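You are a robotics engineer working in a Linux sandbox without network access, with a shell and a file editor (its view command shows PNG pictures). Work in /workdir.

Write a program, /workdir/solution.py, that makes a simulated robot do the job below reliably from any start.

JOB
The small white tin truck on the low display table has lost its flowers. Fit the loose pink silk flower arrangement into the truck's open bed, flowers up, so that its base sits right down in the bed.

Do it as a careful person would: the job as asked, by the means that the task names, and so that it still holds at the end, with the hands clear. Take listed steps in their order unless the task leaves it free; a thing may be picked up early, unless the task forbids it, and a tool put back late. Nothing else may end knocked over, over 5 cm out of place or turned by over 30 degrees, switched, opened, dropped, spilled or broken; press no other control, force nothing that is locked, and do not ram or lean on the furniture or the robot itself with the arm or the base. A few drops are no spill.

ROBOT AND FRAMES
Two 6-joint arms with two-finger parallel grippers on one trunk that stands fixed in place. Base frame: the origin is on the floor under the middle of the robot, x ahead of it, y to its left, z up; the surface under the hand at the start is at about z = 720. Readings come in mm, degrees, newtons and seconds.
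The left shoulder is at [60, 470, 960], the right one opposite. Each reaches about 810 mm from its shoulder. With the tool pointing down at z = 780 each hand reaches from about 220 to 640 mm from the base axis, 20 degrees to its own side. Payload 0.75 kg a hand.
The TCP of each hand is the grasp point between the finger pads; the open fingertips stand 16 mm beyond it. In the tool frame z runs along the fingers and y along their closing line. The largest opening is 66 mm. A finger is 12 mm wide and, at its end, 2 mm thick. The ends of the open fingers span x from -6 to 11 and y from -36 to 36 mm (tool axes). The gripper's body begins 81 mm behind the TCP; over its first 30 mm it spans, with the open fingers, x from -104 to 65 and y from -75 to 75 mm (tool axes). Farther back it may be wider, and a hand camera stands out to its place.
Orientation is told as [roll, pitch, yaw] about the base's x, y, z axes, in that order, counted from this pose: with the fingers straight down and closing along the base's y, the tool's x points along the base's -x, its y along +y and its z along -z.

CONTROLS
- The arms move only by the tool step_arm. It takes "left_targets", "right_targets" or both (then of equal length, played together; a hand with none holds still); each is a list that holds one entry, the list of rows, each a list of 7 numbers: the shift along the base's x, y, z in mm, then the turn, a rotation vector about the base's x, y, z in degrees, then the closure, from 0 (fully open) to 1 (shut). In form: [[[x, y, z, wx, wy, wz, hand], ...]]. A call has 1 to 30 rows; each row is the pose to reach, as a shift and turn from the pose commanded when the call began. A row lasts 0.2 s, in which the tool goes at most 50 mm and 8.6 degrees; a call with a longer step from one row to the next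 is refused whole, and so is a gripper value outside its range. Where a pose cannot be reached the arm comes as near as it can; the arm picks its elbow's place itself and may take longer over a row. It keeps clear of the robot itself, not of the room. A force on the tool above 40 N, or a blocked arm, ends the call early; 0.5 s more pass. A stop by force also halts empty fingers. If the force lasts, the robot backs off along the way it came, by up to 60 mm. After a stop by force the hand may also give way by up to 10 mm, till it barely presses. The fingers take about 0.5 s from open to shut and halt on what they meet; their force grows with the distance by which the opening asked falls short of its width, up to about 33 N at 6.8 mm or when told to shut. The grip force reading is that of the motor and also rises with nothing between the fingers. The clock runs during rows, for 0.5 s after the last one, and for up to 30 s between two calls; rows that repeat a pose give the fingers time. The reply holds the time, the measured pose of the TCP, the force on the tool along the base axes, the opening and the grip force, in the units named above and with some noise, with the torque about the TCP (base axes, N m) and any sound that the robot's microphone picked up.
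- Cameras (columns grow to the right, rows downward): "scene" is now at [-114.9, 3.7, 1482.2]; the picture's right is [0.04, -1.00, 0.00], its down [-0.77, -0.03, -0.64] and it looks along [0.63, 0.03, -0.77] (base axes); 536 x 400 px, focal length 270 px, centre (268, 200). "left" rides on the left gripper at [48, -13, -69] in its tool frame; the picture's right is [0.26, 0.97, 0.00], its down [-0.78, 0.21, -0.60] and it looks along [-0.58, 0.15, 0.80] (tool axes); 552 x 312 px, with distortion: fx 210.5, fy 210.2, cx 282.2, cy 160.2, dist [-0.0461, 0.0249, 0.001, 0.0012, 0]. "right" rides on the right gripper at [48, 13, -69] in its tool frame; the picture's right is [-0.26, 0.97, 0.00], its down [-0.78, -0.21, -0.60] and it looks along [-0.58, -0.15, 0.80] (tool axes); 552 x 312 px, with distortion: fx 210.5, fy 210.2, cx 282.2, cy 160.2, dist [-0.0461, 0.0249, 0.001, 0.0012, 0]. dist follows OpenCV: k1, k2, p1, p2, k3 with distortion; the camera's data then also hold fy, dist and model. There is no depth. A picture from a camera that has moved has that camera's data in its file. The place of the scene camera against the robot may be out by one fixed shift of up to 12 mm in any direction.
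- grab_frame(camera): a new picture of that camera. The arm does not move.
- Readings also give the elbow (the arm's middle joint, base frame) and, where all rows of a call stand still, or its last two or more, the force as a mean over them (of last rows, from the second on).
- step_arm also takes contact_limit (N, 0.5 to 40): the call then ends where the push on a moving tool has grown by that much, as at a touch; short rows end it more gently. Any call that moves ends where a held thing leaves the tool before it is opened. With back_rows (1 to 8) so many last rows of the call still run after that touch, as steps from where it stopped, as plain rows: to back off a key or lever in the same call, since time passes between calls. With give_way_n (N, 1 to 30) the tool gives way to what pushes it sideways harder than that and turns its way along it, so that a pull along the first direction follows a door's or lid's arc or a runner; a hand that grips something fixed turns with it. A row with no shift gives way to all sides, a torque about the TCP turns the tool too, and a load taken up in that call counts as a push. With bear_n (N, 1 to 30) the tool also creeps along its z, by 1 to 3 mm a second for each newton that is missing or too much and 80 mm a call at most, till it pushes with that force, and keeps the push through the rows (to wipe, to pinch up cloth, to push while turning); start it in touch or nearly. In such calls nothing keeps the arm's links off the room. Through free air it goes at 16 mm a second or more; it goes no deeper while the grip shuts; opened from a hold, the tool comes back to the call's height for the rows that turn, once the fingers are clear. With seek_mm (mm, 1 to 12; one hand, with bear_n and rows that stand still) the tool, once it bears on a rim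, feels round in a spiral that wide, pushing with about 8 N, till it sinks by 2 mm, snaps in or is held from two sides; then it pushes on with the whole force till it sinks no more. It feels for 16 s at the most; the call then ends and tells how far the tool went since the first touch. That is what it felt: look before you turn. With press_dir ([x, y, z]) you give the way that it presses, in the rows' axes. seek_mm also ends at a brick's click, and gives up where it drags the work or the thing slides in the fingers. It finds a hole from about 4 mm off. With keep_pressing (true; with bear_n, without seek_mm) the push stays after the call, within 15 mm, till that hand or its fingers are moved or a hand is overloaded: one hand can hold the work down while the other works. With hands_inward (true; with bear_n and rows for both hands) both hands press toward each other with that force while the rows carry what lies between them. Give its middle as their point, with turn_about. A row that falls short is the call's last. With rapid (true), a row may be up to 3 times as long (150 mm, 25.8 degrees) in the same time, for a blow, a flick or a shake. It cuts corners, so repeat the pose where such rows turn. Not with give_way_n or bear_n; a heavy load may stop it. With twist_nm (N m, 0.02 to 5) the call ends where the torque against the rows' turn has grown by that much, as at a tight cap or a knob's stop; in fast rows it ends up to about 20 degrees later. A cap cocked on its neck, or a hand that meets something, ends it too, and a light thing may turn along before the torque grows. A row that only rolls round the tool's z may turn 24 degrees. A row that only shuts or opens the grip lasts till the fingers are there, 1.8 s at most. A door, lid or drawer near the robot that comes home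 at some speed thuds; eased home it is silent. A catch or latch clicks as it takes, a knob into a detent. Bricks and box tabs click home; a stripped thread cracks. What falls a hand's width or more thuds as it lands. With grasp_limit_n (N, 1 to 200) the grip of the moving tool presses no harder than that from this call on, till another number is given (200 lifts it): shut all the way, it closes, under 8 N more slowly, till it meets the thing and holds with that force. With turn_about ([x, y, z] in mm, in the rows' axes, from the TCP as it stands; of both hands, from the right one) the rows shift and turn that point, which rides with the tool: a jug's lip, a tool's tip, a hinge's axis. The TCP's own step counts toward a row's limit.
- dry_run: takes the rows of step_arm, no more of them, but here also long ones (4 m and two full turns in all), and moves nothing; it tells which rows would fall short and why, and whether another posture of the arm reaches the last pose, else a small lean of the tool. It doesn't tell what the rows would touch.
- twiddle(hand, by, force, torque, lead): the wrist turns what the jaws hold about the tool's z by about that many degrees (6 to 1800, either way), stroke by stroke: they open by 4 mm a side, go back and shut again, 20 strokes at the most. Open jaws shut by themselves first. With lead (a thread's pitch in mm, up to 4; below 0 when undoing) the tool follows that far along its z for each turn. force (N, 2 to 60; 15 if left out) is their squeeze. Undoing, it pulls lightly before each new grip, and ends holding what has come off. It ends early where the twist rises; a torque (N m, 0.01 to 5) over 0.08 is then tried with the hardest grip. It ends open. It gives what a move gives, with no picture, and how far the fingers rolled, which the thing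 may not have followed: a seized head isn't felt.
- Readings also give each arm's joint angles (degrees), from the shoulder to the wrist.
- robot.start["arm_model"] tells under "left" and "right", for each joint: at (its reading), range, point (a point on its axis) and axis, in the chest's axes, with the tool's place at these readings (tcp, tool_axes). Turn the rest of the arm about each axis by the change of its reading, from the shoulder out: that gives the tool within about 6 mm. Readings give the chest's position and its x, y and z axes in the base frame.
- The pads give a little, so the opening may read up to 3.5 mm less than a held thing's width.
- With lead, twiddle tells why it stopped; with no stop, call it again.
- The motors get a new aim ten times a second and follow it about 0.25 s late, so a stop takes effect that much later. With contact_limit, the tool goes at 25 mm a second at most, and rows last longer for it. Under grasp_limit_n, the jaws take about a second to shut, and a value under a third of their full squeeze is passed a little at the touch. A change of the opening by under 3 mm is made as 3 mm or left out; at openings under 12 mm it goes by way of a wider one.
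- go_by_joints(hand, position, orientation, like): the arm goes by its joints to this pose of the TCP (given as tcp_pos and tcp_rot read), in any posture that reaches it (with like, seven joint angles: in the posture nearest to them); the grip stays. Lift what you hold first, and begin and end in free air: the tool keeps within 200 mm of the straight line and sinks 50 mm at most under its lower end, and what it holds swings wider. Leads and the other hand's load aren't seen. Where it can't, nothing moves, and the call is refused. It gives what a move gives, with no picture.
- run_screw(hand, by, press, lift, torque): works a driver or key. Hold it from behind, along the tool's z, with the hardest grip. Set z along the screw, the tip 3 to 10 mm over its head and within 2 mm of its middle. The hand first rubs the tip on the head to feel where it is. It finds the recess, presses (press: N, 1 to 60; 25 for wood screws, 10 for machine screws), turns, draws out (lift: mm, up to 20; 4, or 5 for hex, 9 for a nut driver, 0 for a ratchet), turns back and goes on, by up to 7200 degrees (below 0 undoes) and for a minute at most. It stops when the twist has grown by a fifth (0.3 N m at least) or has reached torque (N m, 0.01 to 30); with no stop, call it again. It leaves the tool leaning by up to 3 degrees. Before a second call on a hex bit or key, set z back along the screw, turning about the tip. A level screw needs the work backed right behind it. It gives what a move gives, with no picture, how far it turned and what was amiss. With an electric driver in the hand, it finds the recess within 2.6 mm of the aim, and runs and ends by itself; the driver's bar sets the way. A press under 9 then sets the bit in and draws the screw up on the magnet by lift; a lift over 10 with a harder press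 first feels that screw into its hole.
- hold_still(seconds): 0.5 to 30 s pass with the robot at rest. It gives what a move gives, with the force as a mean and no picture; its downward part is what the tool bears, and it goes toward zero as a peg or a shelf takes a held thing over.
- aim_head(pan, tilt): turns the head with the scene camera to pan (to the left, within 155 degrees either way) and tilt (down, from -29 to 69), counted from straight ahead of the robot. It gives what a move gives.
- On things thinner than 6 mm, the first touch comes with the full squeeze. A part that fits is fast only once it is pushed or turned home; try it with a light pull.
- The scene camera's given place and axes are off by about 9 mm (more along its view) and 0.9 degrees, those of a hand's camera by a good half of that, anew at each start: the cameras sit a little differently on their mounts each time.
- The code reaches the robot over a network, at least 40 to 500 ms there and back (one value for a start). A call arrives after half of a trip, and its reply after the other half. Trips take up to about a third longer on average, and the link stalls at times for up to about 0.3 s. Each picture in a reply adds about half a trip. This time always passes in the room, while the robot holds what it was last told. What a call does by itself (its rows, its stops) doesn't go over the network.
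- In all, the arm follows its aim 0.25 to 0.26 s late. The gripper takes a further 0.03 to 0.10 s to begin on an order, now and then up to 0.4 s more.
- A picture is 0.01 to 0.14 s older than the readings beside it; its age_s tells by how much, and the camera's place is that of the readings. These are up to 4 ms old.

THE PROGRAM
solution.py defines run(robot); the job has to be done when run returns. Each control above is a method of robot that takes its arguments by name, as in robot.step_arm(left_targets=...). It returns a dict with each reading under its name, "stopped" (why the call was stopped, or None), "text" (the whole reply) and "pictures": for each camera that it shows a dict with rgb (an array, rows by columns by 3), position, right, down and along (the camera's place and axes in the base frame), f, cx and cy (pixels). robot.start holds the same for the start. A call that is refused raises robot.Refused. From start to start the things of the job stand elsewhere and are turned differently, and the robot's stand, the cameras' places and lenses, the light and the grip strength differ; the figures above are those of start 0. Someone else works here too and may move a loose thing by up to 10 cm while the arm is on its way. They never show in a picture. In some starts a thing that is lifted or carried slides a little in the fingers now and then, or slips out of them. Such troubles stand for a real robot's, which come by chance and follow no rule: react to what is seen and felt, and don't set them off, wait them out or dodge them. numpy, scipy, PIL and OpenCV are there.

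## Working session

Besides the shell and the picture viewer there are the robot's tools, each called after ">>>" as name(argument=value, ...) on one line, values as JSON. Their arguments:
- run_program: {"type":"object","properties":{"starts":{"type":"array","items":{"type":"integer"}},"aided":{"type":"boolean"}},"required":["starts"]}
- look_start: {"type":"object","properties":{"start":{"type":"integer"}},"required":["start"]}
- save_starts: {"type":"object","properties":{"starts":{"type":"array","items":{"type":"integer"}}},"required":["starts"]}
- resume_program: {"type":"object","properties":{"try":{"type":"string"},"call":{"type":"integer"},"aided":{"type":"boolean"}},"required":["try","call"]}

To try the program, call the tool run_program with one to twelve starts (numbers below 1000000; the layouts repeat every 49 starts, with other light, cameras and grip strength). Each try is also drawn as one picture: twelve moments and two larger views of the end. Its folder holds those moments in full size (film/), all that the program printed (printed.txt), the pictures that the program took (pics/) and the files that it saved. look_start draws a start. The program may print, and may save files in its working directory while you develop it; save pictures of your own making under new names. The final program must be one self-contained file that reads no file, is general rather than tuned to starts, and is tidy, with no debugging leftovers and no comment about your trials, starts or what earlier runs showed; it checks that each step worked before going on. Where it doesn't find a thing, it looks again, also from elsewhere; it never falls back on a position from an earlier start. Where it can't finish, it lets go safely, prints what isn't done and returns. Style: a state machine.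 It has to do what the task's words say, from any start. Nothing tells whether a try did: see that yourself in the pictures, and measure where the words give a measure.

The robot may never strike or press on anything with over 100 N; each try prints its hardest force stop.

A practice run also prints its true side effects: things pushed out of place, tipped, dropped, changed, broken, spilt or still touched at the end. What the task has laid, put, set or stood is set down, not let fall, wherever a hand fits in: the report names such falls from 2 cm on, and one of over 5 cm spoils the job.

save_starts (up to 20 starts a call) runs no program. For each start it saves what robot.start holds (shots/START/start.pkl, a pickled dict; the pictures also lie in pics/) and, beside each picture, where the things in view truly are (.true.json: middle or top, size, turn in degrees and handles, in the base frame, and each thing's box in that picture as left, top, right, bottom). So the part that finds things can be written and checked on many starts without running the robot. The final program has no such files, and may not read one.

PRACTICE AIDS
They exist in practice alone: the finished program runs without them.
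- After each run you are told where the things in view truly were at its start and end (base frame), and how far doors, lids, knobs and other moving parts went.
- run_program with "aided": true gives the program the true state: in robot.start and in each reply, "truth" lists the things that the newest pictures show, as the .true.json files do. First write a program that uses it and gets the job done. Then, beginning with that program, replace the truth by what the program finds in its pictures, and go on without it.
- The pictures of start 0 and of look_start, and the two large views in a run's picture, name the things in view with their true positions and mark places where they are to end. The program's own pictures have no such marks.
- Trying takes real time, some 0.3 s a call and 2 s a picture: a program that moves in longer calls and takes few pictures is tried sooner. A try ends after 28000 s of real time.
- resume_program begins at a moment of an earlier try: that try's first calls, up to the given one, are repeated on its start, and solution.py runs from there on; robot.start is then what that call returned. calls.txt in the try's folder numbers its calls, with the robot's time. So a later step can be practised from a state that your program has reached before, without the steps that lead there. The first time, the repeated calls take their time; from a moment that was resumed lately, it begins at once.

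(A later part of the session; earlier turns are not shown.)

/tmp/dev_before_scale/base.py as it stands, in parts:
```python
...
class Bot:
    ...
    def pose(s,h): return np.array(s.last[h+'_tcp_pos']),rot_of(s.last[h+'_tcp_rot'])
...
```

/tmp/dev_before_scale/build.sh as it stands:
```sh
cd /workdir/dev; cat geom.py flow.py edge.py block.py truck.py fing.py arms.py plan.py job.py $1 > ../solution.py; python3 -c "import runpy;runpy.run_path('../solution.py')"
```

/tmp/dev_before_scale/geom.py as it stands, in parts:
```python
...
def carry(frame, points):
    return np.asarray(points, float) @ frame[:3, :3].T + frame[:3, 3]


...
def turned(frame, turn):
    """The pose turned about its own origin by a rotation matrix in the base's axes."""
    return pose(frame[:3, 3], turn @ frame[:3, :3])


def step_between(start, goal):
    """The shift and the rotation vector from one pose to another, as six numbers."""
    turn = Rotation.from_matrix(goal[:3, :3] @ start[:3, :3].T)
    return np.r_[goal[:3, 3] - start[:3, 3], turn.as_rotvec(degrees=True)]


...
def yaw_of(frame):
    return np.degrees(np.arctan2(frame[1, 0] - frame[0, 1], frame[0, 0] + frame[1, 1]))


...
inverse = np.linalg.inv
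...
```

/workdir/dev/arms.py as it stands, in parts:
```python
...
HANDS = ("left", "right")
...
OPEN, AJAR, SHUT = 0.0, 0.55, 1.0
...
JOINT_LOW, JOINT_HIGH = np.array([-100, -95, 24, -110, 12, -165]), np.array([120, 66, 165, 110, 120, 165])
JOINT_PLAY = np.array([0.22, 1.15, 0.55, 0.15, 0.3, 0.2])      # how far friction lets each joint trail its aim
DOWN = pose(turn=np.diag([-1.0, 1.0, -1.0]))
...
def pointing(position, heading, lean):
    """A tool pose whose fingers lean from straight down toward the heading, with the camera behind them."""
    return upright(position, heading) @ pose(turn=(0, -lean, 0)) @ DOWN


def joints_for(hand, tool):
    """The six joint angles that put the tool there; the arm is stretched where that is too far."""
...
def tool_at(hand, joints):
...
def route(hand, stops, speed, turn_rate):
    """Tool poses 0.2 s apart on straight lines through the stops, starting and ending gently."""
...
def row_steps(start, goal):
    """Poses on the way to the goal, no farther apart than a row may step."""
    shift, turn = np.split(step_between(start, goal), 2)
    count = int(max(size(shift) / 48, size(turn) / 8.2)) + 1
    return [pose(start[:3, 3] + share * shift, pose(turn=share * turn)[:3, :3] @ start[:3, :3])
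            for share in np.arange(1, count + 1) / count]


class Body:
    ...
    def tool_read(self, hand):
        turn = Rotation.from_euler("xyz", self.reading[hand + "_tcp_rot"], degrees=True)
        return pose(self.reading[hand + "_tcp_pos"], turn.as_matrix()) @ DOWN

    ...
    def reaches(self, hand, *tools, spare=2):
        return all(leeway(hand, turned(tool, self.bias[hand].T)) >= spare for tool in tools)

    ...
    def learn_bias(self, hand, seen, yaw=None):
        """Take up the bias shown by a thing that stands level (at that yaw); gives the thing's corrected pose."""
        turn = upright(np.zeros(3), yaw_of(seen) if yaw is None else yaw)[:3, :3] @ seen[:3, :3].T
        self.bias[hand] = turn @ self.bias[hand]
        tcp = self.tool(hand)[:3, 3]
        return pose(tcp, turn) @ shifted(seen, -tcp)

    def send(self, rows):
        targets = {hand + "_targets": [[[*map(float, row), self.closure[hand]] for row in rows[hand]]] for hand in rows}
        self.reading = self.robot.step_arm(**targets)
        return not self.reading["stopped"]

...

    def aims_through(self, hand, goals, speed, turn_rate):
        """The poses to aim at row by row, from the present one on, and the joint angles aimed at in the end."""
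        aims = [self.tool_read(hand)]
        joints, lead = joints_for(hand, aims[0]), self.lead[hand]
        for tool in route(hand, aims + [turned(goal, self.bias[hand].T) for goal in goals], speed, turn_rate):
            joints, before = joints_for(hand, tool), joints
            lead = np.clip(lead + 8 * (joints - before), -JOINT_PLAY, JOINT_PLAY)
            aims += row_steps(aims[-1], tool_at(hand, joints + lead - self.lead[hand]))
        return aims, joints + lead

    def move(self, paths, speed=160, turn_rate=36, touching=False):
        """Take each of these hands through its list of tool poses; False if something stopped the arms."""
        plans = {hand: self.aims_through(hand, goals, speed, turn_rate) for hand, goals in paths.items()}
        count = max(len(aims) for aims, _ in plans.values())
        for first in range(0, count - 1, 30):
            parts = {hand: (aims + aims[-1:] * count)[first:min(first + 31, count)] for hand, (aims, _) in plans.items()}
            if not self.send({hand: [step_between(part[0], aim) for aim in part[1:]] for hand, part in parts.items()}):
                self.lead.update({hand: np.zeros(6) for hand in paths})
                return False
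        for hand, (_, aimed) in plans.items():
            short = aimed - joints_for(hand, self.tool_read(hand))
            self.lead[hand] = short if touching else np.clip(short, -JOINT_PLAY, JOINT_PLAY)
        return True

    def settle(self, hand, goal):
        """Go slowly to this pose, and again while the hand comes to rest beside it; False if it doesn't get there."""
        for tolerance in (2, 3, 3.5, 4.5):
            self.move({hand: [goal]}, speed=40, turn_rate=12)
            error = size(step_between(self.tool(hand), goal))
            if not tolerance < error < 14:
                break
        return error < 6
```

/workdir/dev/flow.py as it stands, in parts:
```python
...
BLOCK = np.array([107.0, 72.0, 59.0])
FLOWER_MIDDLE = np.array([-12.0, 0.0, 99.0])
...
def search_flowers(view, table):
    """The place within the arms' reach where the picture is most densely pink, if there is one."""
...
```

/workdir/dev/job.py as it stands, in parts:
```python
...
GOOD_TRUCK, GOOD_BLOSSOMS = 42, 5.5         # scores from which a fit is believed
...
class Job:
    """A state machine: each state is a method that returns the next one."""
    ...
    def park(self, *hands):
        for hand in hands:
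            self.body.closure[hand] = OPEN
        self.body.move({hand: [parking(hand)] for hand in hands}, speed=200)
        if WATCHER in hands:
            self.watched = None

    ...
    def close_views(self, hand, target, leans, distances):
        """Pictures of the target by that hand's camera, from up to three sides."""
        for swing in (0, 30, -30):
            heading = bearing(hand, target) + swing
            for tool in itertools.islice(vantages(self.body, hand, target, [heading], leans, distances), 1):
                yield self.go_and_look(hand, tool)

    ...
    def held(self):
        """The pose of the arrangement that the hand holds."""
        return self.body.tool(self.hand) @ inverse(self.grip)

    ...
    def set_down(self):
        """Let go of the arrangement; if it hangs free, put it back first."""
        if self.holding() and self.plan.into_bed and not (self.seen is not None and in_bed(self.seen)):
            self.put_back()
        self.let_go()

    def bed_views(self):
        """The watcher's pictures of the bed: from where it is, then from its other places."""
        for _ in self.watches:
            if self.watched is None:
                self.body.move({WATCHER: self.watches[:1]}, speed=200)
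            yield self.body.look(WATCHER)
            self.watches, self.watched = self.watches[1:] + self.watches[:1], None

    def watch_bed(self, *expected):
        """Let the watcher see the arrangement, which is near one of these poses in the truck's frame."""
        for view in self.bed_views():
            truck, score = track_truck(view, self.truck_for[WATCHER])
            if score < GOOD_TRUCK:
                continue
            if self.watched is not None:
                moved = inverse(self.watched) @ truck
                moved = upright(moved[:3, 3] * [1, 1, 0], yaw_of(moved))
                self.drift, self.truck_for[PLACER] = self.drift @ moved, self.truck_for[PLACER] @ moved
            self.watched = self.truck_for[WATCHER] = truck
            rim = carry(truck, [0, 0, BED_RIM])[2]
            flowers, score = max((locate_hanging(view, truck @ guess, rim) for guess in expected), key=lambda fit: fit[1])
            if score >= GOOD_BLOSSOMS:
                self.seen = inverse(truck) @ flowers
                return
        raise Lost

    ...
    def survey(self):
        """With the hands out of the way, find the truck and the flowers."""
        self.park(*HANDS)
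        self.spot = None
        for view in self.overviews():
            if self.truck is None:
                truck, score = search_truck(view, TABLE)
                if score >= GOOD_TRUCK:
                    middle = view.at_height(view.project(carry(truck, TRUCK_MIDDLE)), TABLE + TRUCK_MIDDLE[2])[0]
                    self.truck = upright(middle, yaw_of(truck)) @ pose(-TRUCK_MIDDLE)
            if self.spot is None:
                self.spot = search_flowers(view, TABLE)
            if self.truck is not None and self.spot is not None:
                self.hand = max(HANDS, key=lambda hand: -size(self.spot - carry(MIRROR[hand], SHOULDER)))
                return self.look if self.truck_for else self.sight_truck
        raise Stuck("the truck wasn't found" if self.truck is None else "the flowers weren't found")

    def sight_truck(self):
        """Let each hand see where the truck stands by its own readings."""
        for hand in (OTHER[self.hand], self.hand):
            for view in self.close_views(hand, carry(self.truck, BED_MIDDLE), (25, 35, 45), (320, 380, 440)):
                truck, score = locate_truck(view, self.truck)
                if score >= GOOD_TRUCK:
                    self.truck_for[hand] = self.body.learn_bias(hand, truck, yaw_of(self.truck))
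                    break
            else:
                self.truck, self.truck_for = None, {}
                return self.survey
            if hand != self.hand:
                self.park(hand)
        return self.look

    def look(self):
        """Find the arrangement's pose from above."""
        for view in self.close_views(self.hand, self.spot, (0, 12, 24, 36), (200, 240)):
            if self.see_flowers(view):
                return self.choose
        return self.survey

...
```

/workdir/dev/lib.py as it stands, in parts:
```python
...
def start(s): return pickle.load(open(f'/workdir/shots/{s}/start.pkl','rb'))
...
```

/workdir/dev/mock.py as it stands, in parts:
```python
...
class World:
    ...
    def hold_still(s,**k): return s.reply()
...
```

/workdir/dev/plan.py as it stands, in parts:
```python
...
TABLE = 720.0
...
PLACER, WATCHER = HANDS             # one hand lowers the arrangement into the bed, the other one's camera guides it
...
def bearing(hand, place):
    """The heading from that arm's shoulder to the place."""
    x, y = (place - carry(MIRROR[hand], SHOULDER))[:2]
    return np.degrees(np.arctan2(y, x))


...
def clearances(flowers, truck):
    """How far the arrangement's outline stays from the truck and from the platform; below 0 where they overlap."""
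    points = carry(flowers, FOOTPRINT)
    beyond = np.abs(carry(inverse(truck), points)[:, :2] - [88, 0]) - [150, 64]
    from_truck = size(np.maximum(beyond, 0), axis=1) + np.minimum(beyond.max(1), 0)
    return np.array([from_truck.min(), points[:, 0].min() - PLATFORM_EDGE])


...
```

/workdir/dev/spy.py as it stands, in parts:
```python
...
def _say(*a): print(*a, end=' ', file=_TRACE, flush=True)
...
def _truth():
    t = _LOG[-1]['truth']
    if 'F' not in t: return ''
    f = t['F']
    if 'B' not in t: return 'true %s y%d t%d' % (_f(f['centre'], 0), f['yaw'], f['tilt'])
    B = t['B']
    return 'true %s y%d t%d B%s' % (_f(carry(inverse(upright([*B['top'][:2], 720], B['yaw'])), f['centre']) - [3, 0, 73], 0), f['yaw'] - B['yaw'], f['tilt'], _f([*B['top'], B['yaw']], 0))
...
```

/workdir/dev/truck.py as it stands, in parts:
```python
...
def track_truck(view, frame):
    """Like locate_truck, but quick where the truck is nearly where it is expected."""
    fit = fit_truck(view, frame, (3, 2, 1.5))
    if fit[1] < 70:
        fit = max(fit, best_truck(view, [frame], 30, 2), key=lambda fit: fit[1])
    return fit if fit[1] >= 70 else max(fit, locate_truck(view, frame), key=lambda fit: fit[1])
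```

```bash
cd /workdir/dev; python3 - <<'E'
p=open('arms.py').read()
p=p.replace("np.array([0.22, 1.15, 0.55, 0.15, 0.3, 0.2])","np.array([0.16, 1.22, 0.6, 0.15, 0.3, 0.2])")
a=p.index('    def aims_through'); b=p.index('    def settle')
p=p[:a]+'''    def aims_through(self, hand, goals, speed, turn_rate):
        """The poses to aim at row by row, from the present one on, and the joints' angles and leads in the end."""
        stops = [self.tool_read(hand)] + [turned(goal, self.bias[hand].T) for goal in goals]
        joints, lead = joints_for(hand, stops[0]), self.lead[hand]
        aims = [tool_at(hand, joints + lead)]
        for tool in route(hand, stops, speed, turn_rate):
            joints, before = joints_for(hand, tool), joints
            lead = np.clip(lead + 8 * (joints - before), -JOINT_PLAY, JOINT_PLAY)
            aims += row_steps(aims[-1], tool_at(hand, joints + lead))
        return aims, joints, lead

    def move(self, paths, speed=160, turn_rate=36, touching=False):
        """Take each of these hands through its list of tool poses; False if something stopped the arms.

        What a joint falls short is made up for by the next move, unless the hand is meant to be touching."""
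        plans = {hand: self.aims_through(hand, goals, speed, turn_rate) for hand, goals in paths.items()}
        count = max(len(aims) for aims, _, _ in plans.values())
        for first in range(0, count - 1, 30):
            parts = {hand: (aims + aims[-1:] * count)[first:min(first + 31, count)] for hand, (aims, _, _) in plans.items()}
            if not self.send({hand: [step_between(part[0], aim) for aim in part[1:]] for hand, part in parts.items()}):
                self.lead.update({hand: np.zeros(6) for hand in paths})
                return False
        for hand, (_, joints, lead) in plans.items():
            short = joints - joints_for(hand, self.tool_read(hand))
            if not touching:
                short = np.clip(lead + short, -JOINT_PLAY, JOINT_PLAY) - lead
            self.lead[hand] = lead + np.where(short * lead < 0, 0.3 * short, short)
        return True

'''+p[b:]
open('arms.py','w').write(p)
p=open('job.py').read()
p=p.replace('''        """Let the watcher see the arrangement, which is near one of these poses in the truck's frame."""
        for view in self.bed_views():
            truck, score = track_truck(view, self.truck_for[WATCHER])
            if score < GOOD_TRUCK:
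                continue
''','''        """Let the watcher see the arrangement, which is near one of these poses in the truck's frame."""
        for view in self.bed_views():
            truck, score = track_truck(view, self.truck_for[WATCHER])
            if score < GOOD_TRUCK:
                continue
''')
p=p.replace('''        self.park(*HANDS)
        self.spot = None
''','''        self.park(*HANDS)
        self.truck = self.spot = None
''').replace("                return self.look if self.truck_for else self.sight_truck","                return self.sight_truck")
p=p.replace('''            else:
                self.truck, self.truck_for = None, {}
                return self.survey''','''            else:
                return self.survey''')
p=p.replace('''        if self.watched is not None:
            return self.inspect
        self.spot[2] = self.flowers[2, 3] + FLOWER_MIDDLE[2]
        return self.look
''','''        if self.watched is not None:
            return self.inspect
        self.spot[2] = self.flowers[2, 3] + FLOWER_MIDDLE[2]
        return self.look if clearances(self.held(), self.truck_for[self.hand])[0] > 20 and not put_back else self.survey
''')
open('job.py','w').write(p)
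E
grep -n "def recover" -A16 job.py; grep -n "def set_down" -A8 job.py
```

```text
421:    def recover(self):
422-        """Get the hand off the arrangement and look for it anew."""
423-        if self.body.closure[self.hand] == OPEN:
424-            return self.survey
425-        self.set_down()
426-        if self.watched is not None:
427-            return self.inspect
428-        self.spot[2] = self.flowers[2, 3] + FLOWER_MIDDLE[2]
429-        return self.look if clearances(self.held(), self.truck_for[self.hand])[0] > 20 and not put_back else self.survey
430-
431-    def finish(self):
432-        self.park(*HANDS)
433-
434-    def give_up(self):
435-        """Set down what is held and take the hands away."""
436-        if self.hand and self.body.closure[self.hand] != OPEN:
437-            self.set_down()
166:    def set_down(self):
167-        """Let go of the arrangement; if it hangs free, put it back first."""
168-        if self.holding() and self.plan.into_bed and not (self.seen is not None and in_bed(self.seen)):
169-            self.put_back()
170-        self.let_go()
171-
172-    def bed_views(self):
173-        """The watcher's pictures of the bed: from where it is, then from its other places."""
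174-        for _ in self.watches:
```

```bash
cd /workdir/dev; python3 - <<'E'
p=open('job.py').read()
p=p.replace("        self.truck = self.spot = None\n","        self.spot = None\n")
p=p.replace('''                    self.truck_for[hand] = self.body.learn_bias(hand, truck, yaw_of(self.truck))
                    break
            else:
                return self.survey''','''                    yaw = None if hand in self.truck_for else yaw_of(self.truck)
                    self.truck_for[hand] = self.body.learn_bias(hand, truck, yaw)
                    break
            else:
                self.truck = None
                return self.survey''')
a=p.index("        if self.body.closure[self.hand] == OPEN:\n            return self.survey"); b=p.index('    def finish')
p=p[:a]+'''        if self.body.closure[self.hand] == OPEN:
            return self.survey
        self.set_down()
        return self.survey if self.watched is None else self.inspect

'''+p[b:]
open('job.py','w').write(p)
E
cat > x_topple.py <<'E'

def _topple(self):
    body, hand, F = self.body, self.hand, self.flowers
    if self.visits['choose'] > 1: return None
    inv = inverse(self.truck_for[hand]) @ F
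    ways = [np.array(w, float) for w in ((0,1,0),(0,-1,0),(1,0,0),(-1,0,0))]
    def room(w): return clearances(F @ pose(w*110), self.truck_for[hand]).min() - 2*max(0, -260 - (inv @ pose(w*110))[1,3])
    kind = int(body.robot.start['time_s']*0 + abs(round(body.robot.start['left_tcp_pos'][0]*10))) % 3
    w = max(ways[:2] if kind else ways[2:], key=room)
    half = np.abs(w) @ BLOCK / 2; P = w*half; axis = np.cross([0,0,1], w)
    C = np.array([-3,0,0])*abs(w[1]) - w*(55 if w[1] else 62) + [0,0,88]
    pts = [carry(F, C - w*45 + [0,0,70]), carry(F, C - w*45)] + [carry(F @ pose(P, axis*a) @ pose(-P), C) for a in range(0, 61, 10)]
    pts.append(pts[-1] + [0,0,50])
    for lean in (0,10,20,30):
        tools = [pointing(p, bearing(hand, p), lean) @ pose([-3,0,-16]) for p in pts]
        if body.reaches(hand, *tools): break
    _say('topple', w)
    body.closure[hand] = SHUT
    body.move({hand: tools[:2]}); body.move({hand: tools[2:]}, speed=50)
    body.robot.hold_still(seconds=1)
    self.park(hand); v = body.look('scene'); self.spot = search_flowers(v, TABLE); _say(self.spot, _truth())
    if self.spot is not None:
        for view in self.close_views(hand, self.spot, (0, 12, 24, 36), (200, 240)): pass
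        for view in self.close_views(hand, self.spot, (30,20), (240, 280)): pass
    _say(_truth())
Job.choose = _topple
E
cat spy.py x_topple.py > x.py; python3 mock.py 0 6 1; sh build.sh x.py
```

```text
{'survey': 7, 'sight_truck': 7, 'look': 19, 'choose': 19, 'approach': 23, 'grasp': 22, 'stage': 6, 'lift': 11, 'carry_over': 6, 'align': 6, 'enter': 20, 'tip_in': 18, 'lean': 16, 'wedge': 15, 'lower': 8, 'inspect': 15, 'finish': 6, 'recover': 5, 'press': 4}
```

>>> run_program(starts=[4,9,11,18,22,24,28,40], aided=true)

```text
start 4: the program ran to its end; ended at 54 s after 26 calls; force stops 0; side effects: none; picture: runs/040_start4/film.png
truly, at the start (base frame, mm): small silk flower arrangement middle [412.0, -213.0, 793.0], turned -19.0 degrees; third top-shelf truck bed top [467.0, 50.0, 751.0], turned 0.0 degrees; third top-shelf truck rear wheels middle [458.0, 50.0, 747.0], turned to 0.0 degrees (shut 0.0, open 360.0); small tin truck middle [555.0, 50.0, 804.0], turned 0.0 degrees; boxwood sprig middle [747.0, -227.0, 740.0], turned 0.0 degrees
truly, at the end (base frame, mm): small silk flower arrangement middle [493.0, -136.0, 793.0], turned -37.0 degrees; third top-shelf truck bed top [467.0, 50.0, 751.0], turned 0.0 degrees; third top-shelf truck rear wheels middle [458.0, 50.0, 747.0], turned to 0.0 degrees (shut 0.0, open 360.0); small tin truck middle [555.0, 50.0, 804.0], turned 0.0 degrees; third top-shelf truck front wheels middle [645.0, 50.0, 747.0], turned to 0.0 degrees (shut 0.0, open 360.0); boxwood sprig middle [747.0, -227.0, 740.0], turned 0.0 degrees; navy ceramic pumpkin middle [578.0, 468.0, 814.0], turned -93.0 degrees
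truly, parts that move: third top-shelf truck rear wheels turns from 0 (shut) to 360 (open) degrees: 0 at the start, 0 to 0 on the way, 0 at the end; third top-shelf truck front wheels turns from 0 (shut) to 360 (open) degrees: 0 at the start, 0 to 0 on the way, 0 at the end

start 9: the program ran to its end; ended at 58 s after 26 calls; force stops 0; side effects: none; picture: runs/040_start9/film.png
truly, at the start (base frame, mm): small silk flower arrangement middle [459.0, -149.0, 793.0], turned 21.0 degrees; third top-shelf truck bed top [517.0, 50.0, 751.0], turned 0.0 degrees; third top-shelf truck rear wheels middle [508.0, 50.0, 747.0], turned to 0.0 degrees (shut 0.0, open 360.0); small tin truck middle [605.0, 50.0, 804.0], turned 0.0 degrees; third top-shelf truck front wheels middle [695.0, 50.0, 747.0], turned to 0.0 degrees (shut 0.0, open 360.0); navy ceramic pumpkin middle [628.0, 468.0, 814.0], turned -93.0 degrees
truly, at the end (base frame, mm): small silk flower arrangement middle [417.0, -196.0, 793.0], turned 4.0 degrees; third top-shelf truck bed top [517.0, 50.0, 751.0], turned 0.0 degrees; third top-shelf truck rear wheels middle [508.0, 50.0, 747.0], turned to 0.0 degrees (shut 0.0, open 360.0); small tin truck middle [605.0, 50.0, 804.0], turned 0.0 degrees; navy ceramic pumpkin middle [628.0, 468.0, 814.0], turned -93.0 degrees
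truly, parts that move: third top-shelf truck rear wheels turns from 0 (shut) to 360 (open) degrees: 0 at the start, 0 to 0 on the way, 0 at the end; third top-shelf truck front wheels turns from 0 (shut) to 360 (open) degrees: 0 at the start, 0 to 0 on the way, 0 at the end

start 11: the program ran to its end; ended at 53 s after 26 calls; force stops 0; side effects: none; picture: runs/040_start11/film.png
truly, at the start (base frame, mm): small silk flower arrangement middle [288.0, -67.0, 793.0], turned -72.0 degrees; third top-shelf truck bed top [467.0, 100.0, 751.0], turned 0.0 degrees; third top-shelf truck rear wheels middle [458.0, 100.0, 747.0], turned to 0.0 degrees (shut 0.0, open 360.0); small tin truck middle [555.0, 100.0, 804.0], turned 0.0 degrees
truly, at the end (base frame, mm): small silk flower arrangement middle [381.0, -93.0, 793.0], turned -73.0 degrees; third top-shelf truck bed top [467.0, 100.0, 751.0], turned 0.0 degrees; third top-shelf truck rear wheels middle [458.0, 100.0, 747.0], turned to 0.0 degrees (shut 0.0, open 360.0); small tin truck middle [555.0, 100.0, 804.0], turned 0.0 degrees; navy ceramic pumpkin middle [578.0, 518.0, 814.0], turned -93.0 degrees; third top-shelf truck front wheels middle [645.0, 100.0, 747.0], turned to 0.0 degrees (shut 0.0, open 360.0)
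truly, parts that move: third top-shelf truck rear wheels turns from 0 (shut) to 360 (open) degrees: 0 at the start, 0 to 0 on the way, 0 at the end; third top-shelf truck front wheels turns from 0 (shut) to 360 (open) degrees: 0 at the start, 0 to 0 on the way, 0 at the end

start 18: the program ran to its end; ended at 53 s after 26 calls; force stops 0; side effects: none; picture: runs/040_start18/film.png
truly, at the start (base frame, mm): small silk flower arrangement middle [352.0, -155.0, 793.0], turned -82.0 degrees; third top-shelf truck bed top [417.0, 50.0, 751.0], turned 0.0 degrees; third top-shelf truck rear wheels middle [408.0, 50.0, 747.0], turned to 0.0 degrees (shut 0.0, open 360.0); small tin truck middle [505.0, 50.0, 804.0], turned 0.0 degrees; boxwood sprig middle [697.0, -227.0, 740.0], turned 0.0 degrees
truly, at the end (base frame, mm): small silk flower arrangement middle [423.0, -156.0, 793.0], turned -88.0 degrees; third top-shelf truck bed top [417.0, 50.0, 751.0], turned 0.0 degrees; third top-shelf truck rear wheels middle [408.0, 50.0, 747.0], turned to 0.0 degrees (shut 0.0, open 360.0); small tin truck middle [505.0, 50.0, 804.0], turned 0.0 degrees; navy ceramic pumpkin middle [528.0, 468.0, 814.0], turned -93.0 degrees; third top-shelf truck front wheels middle [595.0, 50.0, 747.0], turned to 0.0 degrees (shut 0.0, open 360.0); boxwood sprig middle [697.0, -227.0, 740.0], turned 0.0 degrees; candle lid middle [734.0, 330.0, 1059.0], turned -92.0 degrees; jar candle middle [734.0, 330.0, 1004.0], turned -92.0 degrees; candle lid middle [742.0, 430.0, 1059.0], turned -88.0 degrees
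truly, parts that move: third top-shelf truck rear wheels turns from 0 (shut) to 360 (open) degrees: 0 at the start, 0 to 0 on the way, 0 at the end; third top-shelf truck front wheels turns from 0 (shut) to 360 (open) degrees: 0 at the start, 0 to 0 on the way, 0 at the end

start 22: the program ran to its end; ended at 63 s after 26 calls; force stops 0; side effects: none; picture: runs/040_start22/film.png
truly, at the start (base frame, mm): small silk flower arrangement middle [401.0, -128.0, 793.0], turned -9.0 degrees; third top-shelf truck bed top [467.0, 50.0, 751.0], turned 0.0 degrees; third top-shelf truck rear wheels middle [458.0, 50.0, 747.0], turned to 0.0 degrees (shut 0.0, open 360.0); small tin truck middle [555.0, 50.0, 804.0], turned 0.0 degrees; third top-shelf truck front wheels middle [645.0, 50.0, 747.0], turned to 0.0 degrees (shut 0.0, open 360.0); navy ceramic pumpkin middle [578.0, 468.0, 814.0], turned -93.0 degrees; jar candle middle [784.0, 330.0, 1004.0], turned -92.0 degrees
truly, at the end (base frame, mm): small silk flower arrangement middle [452.0, -134.0, 793.0], turned -16.0 degrees; third top-shelf truck bed top [467.0, 50.0, 751.0], turned 0.0 degrees; third top-shelf truck rear wheels middle [458.0, 50.0, 747.0], turned to 0.0 degrees (shut 0.0, open 360.0); small tin truck middle [555.0, 50.0, 804.0], turned 0.0 degrees; third top-shelf truck front wheels middle [645.0, 50.0, 747.0], turned to 0.0 degrees (shut 0.0, open 360.0); navy ceramic pumpkin middle [578.0, 468.0, 814.0], turned -93.0 degrees
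truly, parts that move: third top-shelf truck rear wheels turns from 0 (shut) to 360 (open) degrees: 0 at the start, 0 to 0 on the way, 0 at the end; third top-shelf truck front wheels turns from 0 (shut) to 360 (open) degrees: 0 at the start, 0 to 0 on the way, 0 at the end

start 24: the program ran to its end; ended at 51 s after 26 calls; force stops 0; side effects: none; picture: runs/040_start24/film.png
truly, at the start (base frame, mm): small silk flower arrangement middle [422.0, -181.0, 793.0], turned -66.0 degrees; third top-shelf truck bed top [517.0, 50.0, 751.0], turned 0.0 degrees; third top-shelf truck rear wheels middle [508.0, 50.0, 747.0], turned to 0.0 degrees (shut 0.0, open 360.0); small tin truck middle [605.0, 50.0, 804.0], turned 0.0 degrees; boxwood sprig middle [797.0, -227.0, 740.0], turned 0.0 degrees
truly, at the end (base frame, mm): small silk flower arrangement middle [374.0, -204.0, 793.0], turned -68.0 degrees; third top-shelf truck bed top [517.0, 50.0, 751.0], turned 0.0 degrees; third top-shelf truck rear wheels middle [508.0, 50.0, 747.0], turned to 0.0 degrees (shut 0.0, open 360.0); navy ceramic pumpkin middle [628.0, 468.0, 814.0], turned -93.0 degrees
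truly, parts that move: third top-shelf truck rear wheels turns from 0 (shut) to 360 (open) degrees: 0 at the start, 0 to 0 on the way, 0 at the end; third top-shelf truck front wheels turns from 0 (shut) to 360 (open) degrees: 0 at the start, 0 to 0 on the way, 0 at the end

start 28: the program ran to its end; ended at 63 s after 26 calls; force stops 0; side effects: none; picture: runs/040_start28/film.png
truly, at the start (base frame, mm): small silk flower arrangement middle [300.0, -179.0, 793.0], turned -163.0 degrees; third top-shelf truck bed top [417.0, 50.0, 751.0], turned 0.0 degrees; third top-shelf truck rear wheels middle [408.0, 50.0, 747.0], turned to 0.0 degrees (shut 0.0, open 360.0); small tin truck middle [505.0, 50.0, 804.0], turned 0.0 degrees
truly, at the end (base frame, mm): small silk flower arrangement middle [374.0, -182.0, 793.0], turned -157.0 degrees; third top-shelf truck bed top [417.0, 50.0, 751.0], turned 0.0 degrees; third top-shelf truck rear wheels middle [408.0, 50.0, 747.0], turned to 0.0 degrees (shut 0.0, open 360.0); navy ceramic pumpkin middle [528.0, 468.0, 814.0], turned -93.0 degrees; small tin truck middle [505.0, 50.0, 804.0], turned 0.0 degrees; candle lid middle [734.0, 330.0, 1059.0], turned -92.0 degrees; jar candle middle [734.0, 330.0, 1004.0], turned -92.0 degrees; third top-shelf truck front wheels middle [595.0, 50.0, 747.0], turned to 0.0 degrees (shut 0.0, open 360.0); candle lid middle [742.0, 430.0, 1059.0], turned -88.0 degrees
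truly, parts that move: third top-shelf truck rear wheels turns from 0 (shut) to 360 (open) degrees: 0 at the start, 0 to 0 on the way, 0 at the end; third top-shelf truck front wheels turns from 0 (shut) to 360 (open) degrees: 0 at the start, 0 to 0 on the way, 0 at the end

start 40: the program ran to its end; ended at 64 s after 26 calls; force stops 0; side effects: none; picture: runs/040_start40/film.png
truly, at the start (base frame, mm): small silk flower arrangement middle [386.0, -145.0, 793.0], turned 137.0 degrees; third top-shelf truck bed top [517.0, 50.0, 751.0], turned 0.0 degrees; third top-shelf truck rear wheels middle [508.0, 50.0, 747.0], turned to 0.0 degrees (shut 0.0, open 360.0); small tin truck middle [605.0, 50.0, 804.0], turned 0.0 degrees
truly, at the end (base frame, mm): small silk flower arrangement middle [359.0, -167.0, 793.0], turned 139.0 degrees; third top-shelf truck bed top [517.0, 50.0, 751.0], turned 0.0 degrees; third top-shelf truck rear wheels middle [508.0, 50.0, 747.0], turned to 0.0 degrees (shut 0.0, open 360.0); navy ceramic pumpkin middle [628.0, 468.0, 814.0], turned -93.0 degrees
truly, parts that move: third top-shelf truck rear wheels turns from 0 (shut) to 360 (open) degrees: 0 at the start, 0 to 0 on the way, 0 at the end; third top-shelf truck front wheels turns from 0 (shut) to 360 (open) degrees: 0 at the start, 0 to 0 on the way, 0 at the end
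```

```bash
cd /workdir; ls; ls dev; cat dev/build.sh; wc -l dev/*.py; ls runs | tail -20
```

```text
dev
pics
runs
shots
solution.py
start0
tab.py
arm0.py
arms.py
ba.pkl
ba.py
ba3.pkl
ba3.py
ba_obj.pkl
base.py
block.py
box.pkl
boxfit.py
build.sh
cloud.pkl
common.py
crop.py
depth.pkl
dots.pkl
dots.py
dots2.npy
dots2.py
e1.py
e10.py
e11.py
e12.py
e13.py
e14.py
e15.py
e16.py
e17.py
e18.py
e19.py
e2.py
e20.py
e3.py
e4.py
e5.py
e6.py
e7.py
e8.py
e9.py
edge.py
fing.py
flow.py
fuse.py
gan.py
geom.py
job.py
job_old.py
kin.py
lib.py
match.pkl
mock.py
mock_stubs.py
mont.py
mvs.py
plan.py
plot.py
reach.py
scan.pkl
scan.py
sfm.py
spy.py
summ.py
tF.pkl
tP.pkl
tail.sh
tcal.py
tcal2.py
tforce.py
tipres.pkl
tips.pkl
tips.py
tips2.py
tlead.py
tmv.py
tmv2.py
tobs.py
toff.py
tplan.py
tr.sh
truck.py
ttau.py
twedge.py
views.py
x.py
x_topple.py
cd /workdir/dev; cat geom.py flow.py edge.py block.py truck.py fing.py arms.py plan.py job.py $1 > ../solution.py; python3 -c "import runpy;runpy.run_path('../solution.py')"
    58 dev/arm0.py
   169 dev/arms.py
    72 dev/ba.py
    82 dev/ba3.py
    39 dev/base.py
    57 dev/block.py
    52 dev/boxfit.py
    12 dev/common.py
     8 dev/crop.py
    49 dev/dots.py
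    56 dev/dots2.py
    20 dev/e1.py
    20 dev/e10.py
    21 dev/e11.py
    12 dev/e12.py
    39 dev/e13.py
    11 dev/e14.py
     8 dev/e15.py
    22 dev/e16.py
    26 dev/e17.py
    22 dev/e18.py
    25 dev/e19.py
    24 dev/e2.py
    29 dev/e20.py
    26 dev/e3.py
    23 dev/e4.py
    36 dev/e5.py
    30 dev/e6.py
    18 dev/e7.py
    27 dev/e8.py
    16 dev/e9.py
    91 dev/edge.py
    41 dev/fing.py
   134 dev/flow.py
    30 dev/fuse.py
    13 dev/gan.py
   121 dev/geom.py
   446 dev/job.py
   312 dev/job_old.py
    19 dev/kin.py
    33 dev/lib.py
    67 dev/mock.py
     6 dev/mock_stubs.py
    16 dev/mont.py
    33 dev/mvs.py
   151 dev/plan.py
     8 dev/plot.py
    35 dev/reach.py
    23 dev/scan.py
    52 dev/sfm.py
   102 dev/spy.py
    16 dev/summ.py
    44 dev/tcal.py
    34 dev/tcal2.py
    11 dev/tforce.py
    27 dev/tips.py
    52 dev/tips2.py
    22 dev/tlead.py
    10 dev/tmv.py
    23 dev/tmv2.py
    24 dev/tobs.py
    28 dev/toff.py
    12 dev/tplan.py
    88 dev/truck.py
    34 dev/ttau.py
    12 dev/twedge.py
    11 dev/views.py
   128 dev/x.py
    26 dev/x_topple.py
  3444 total
038_start5
038_start6
038_start7
038_start8
039_start10
039_start14
039_start17
039_start19
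039_start26
039_start35
039_start6
039_start8
040_start11
040_start18
040_start22
040_start24
040_start28
040_start4
040_start40
040_start9
```

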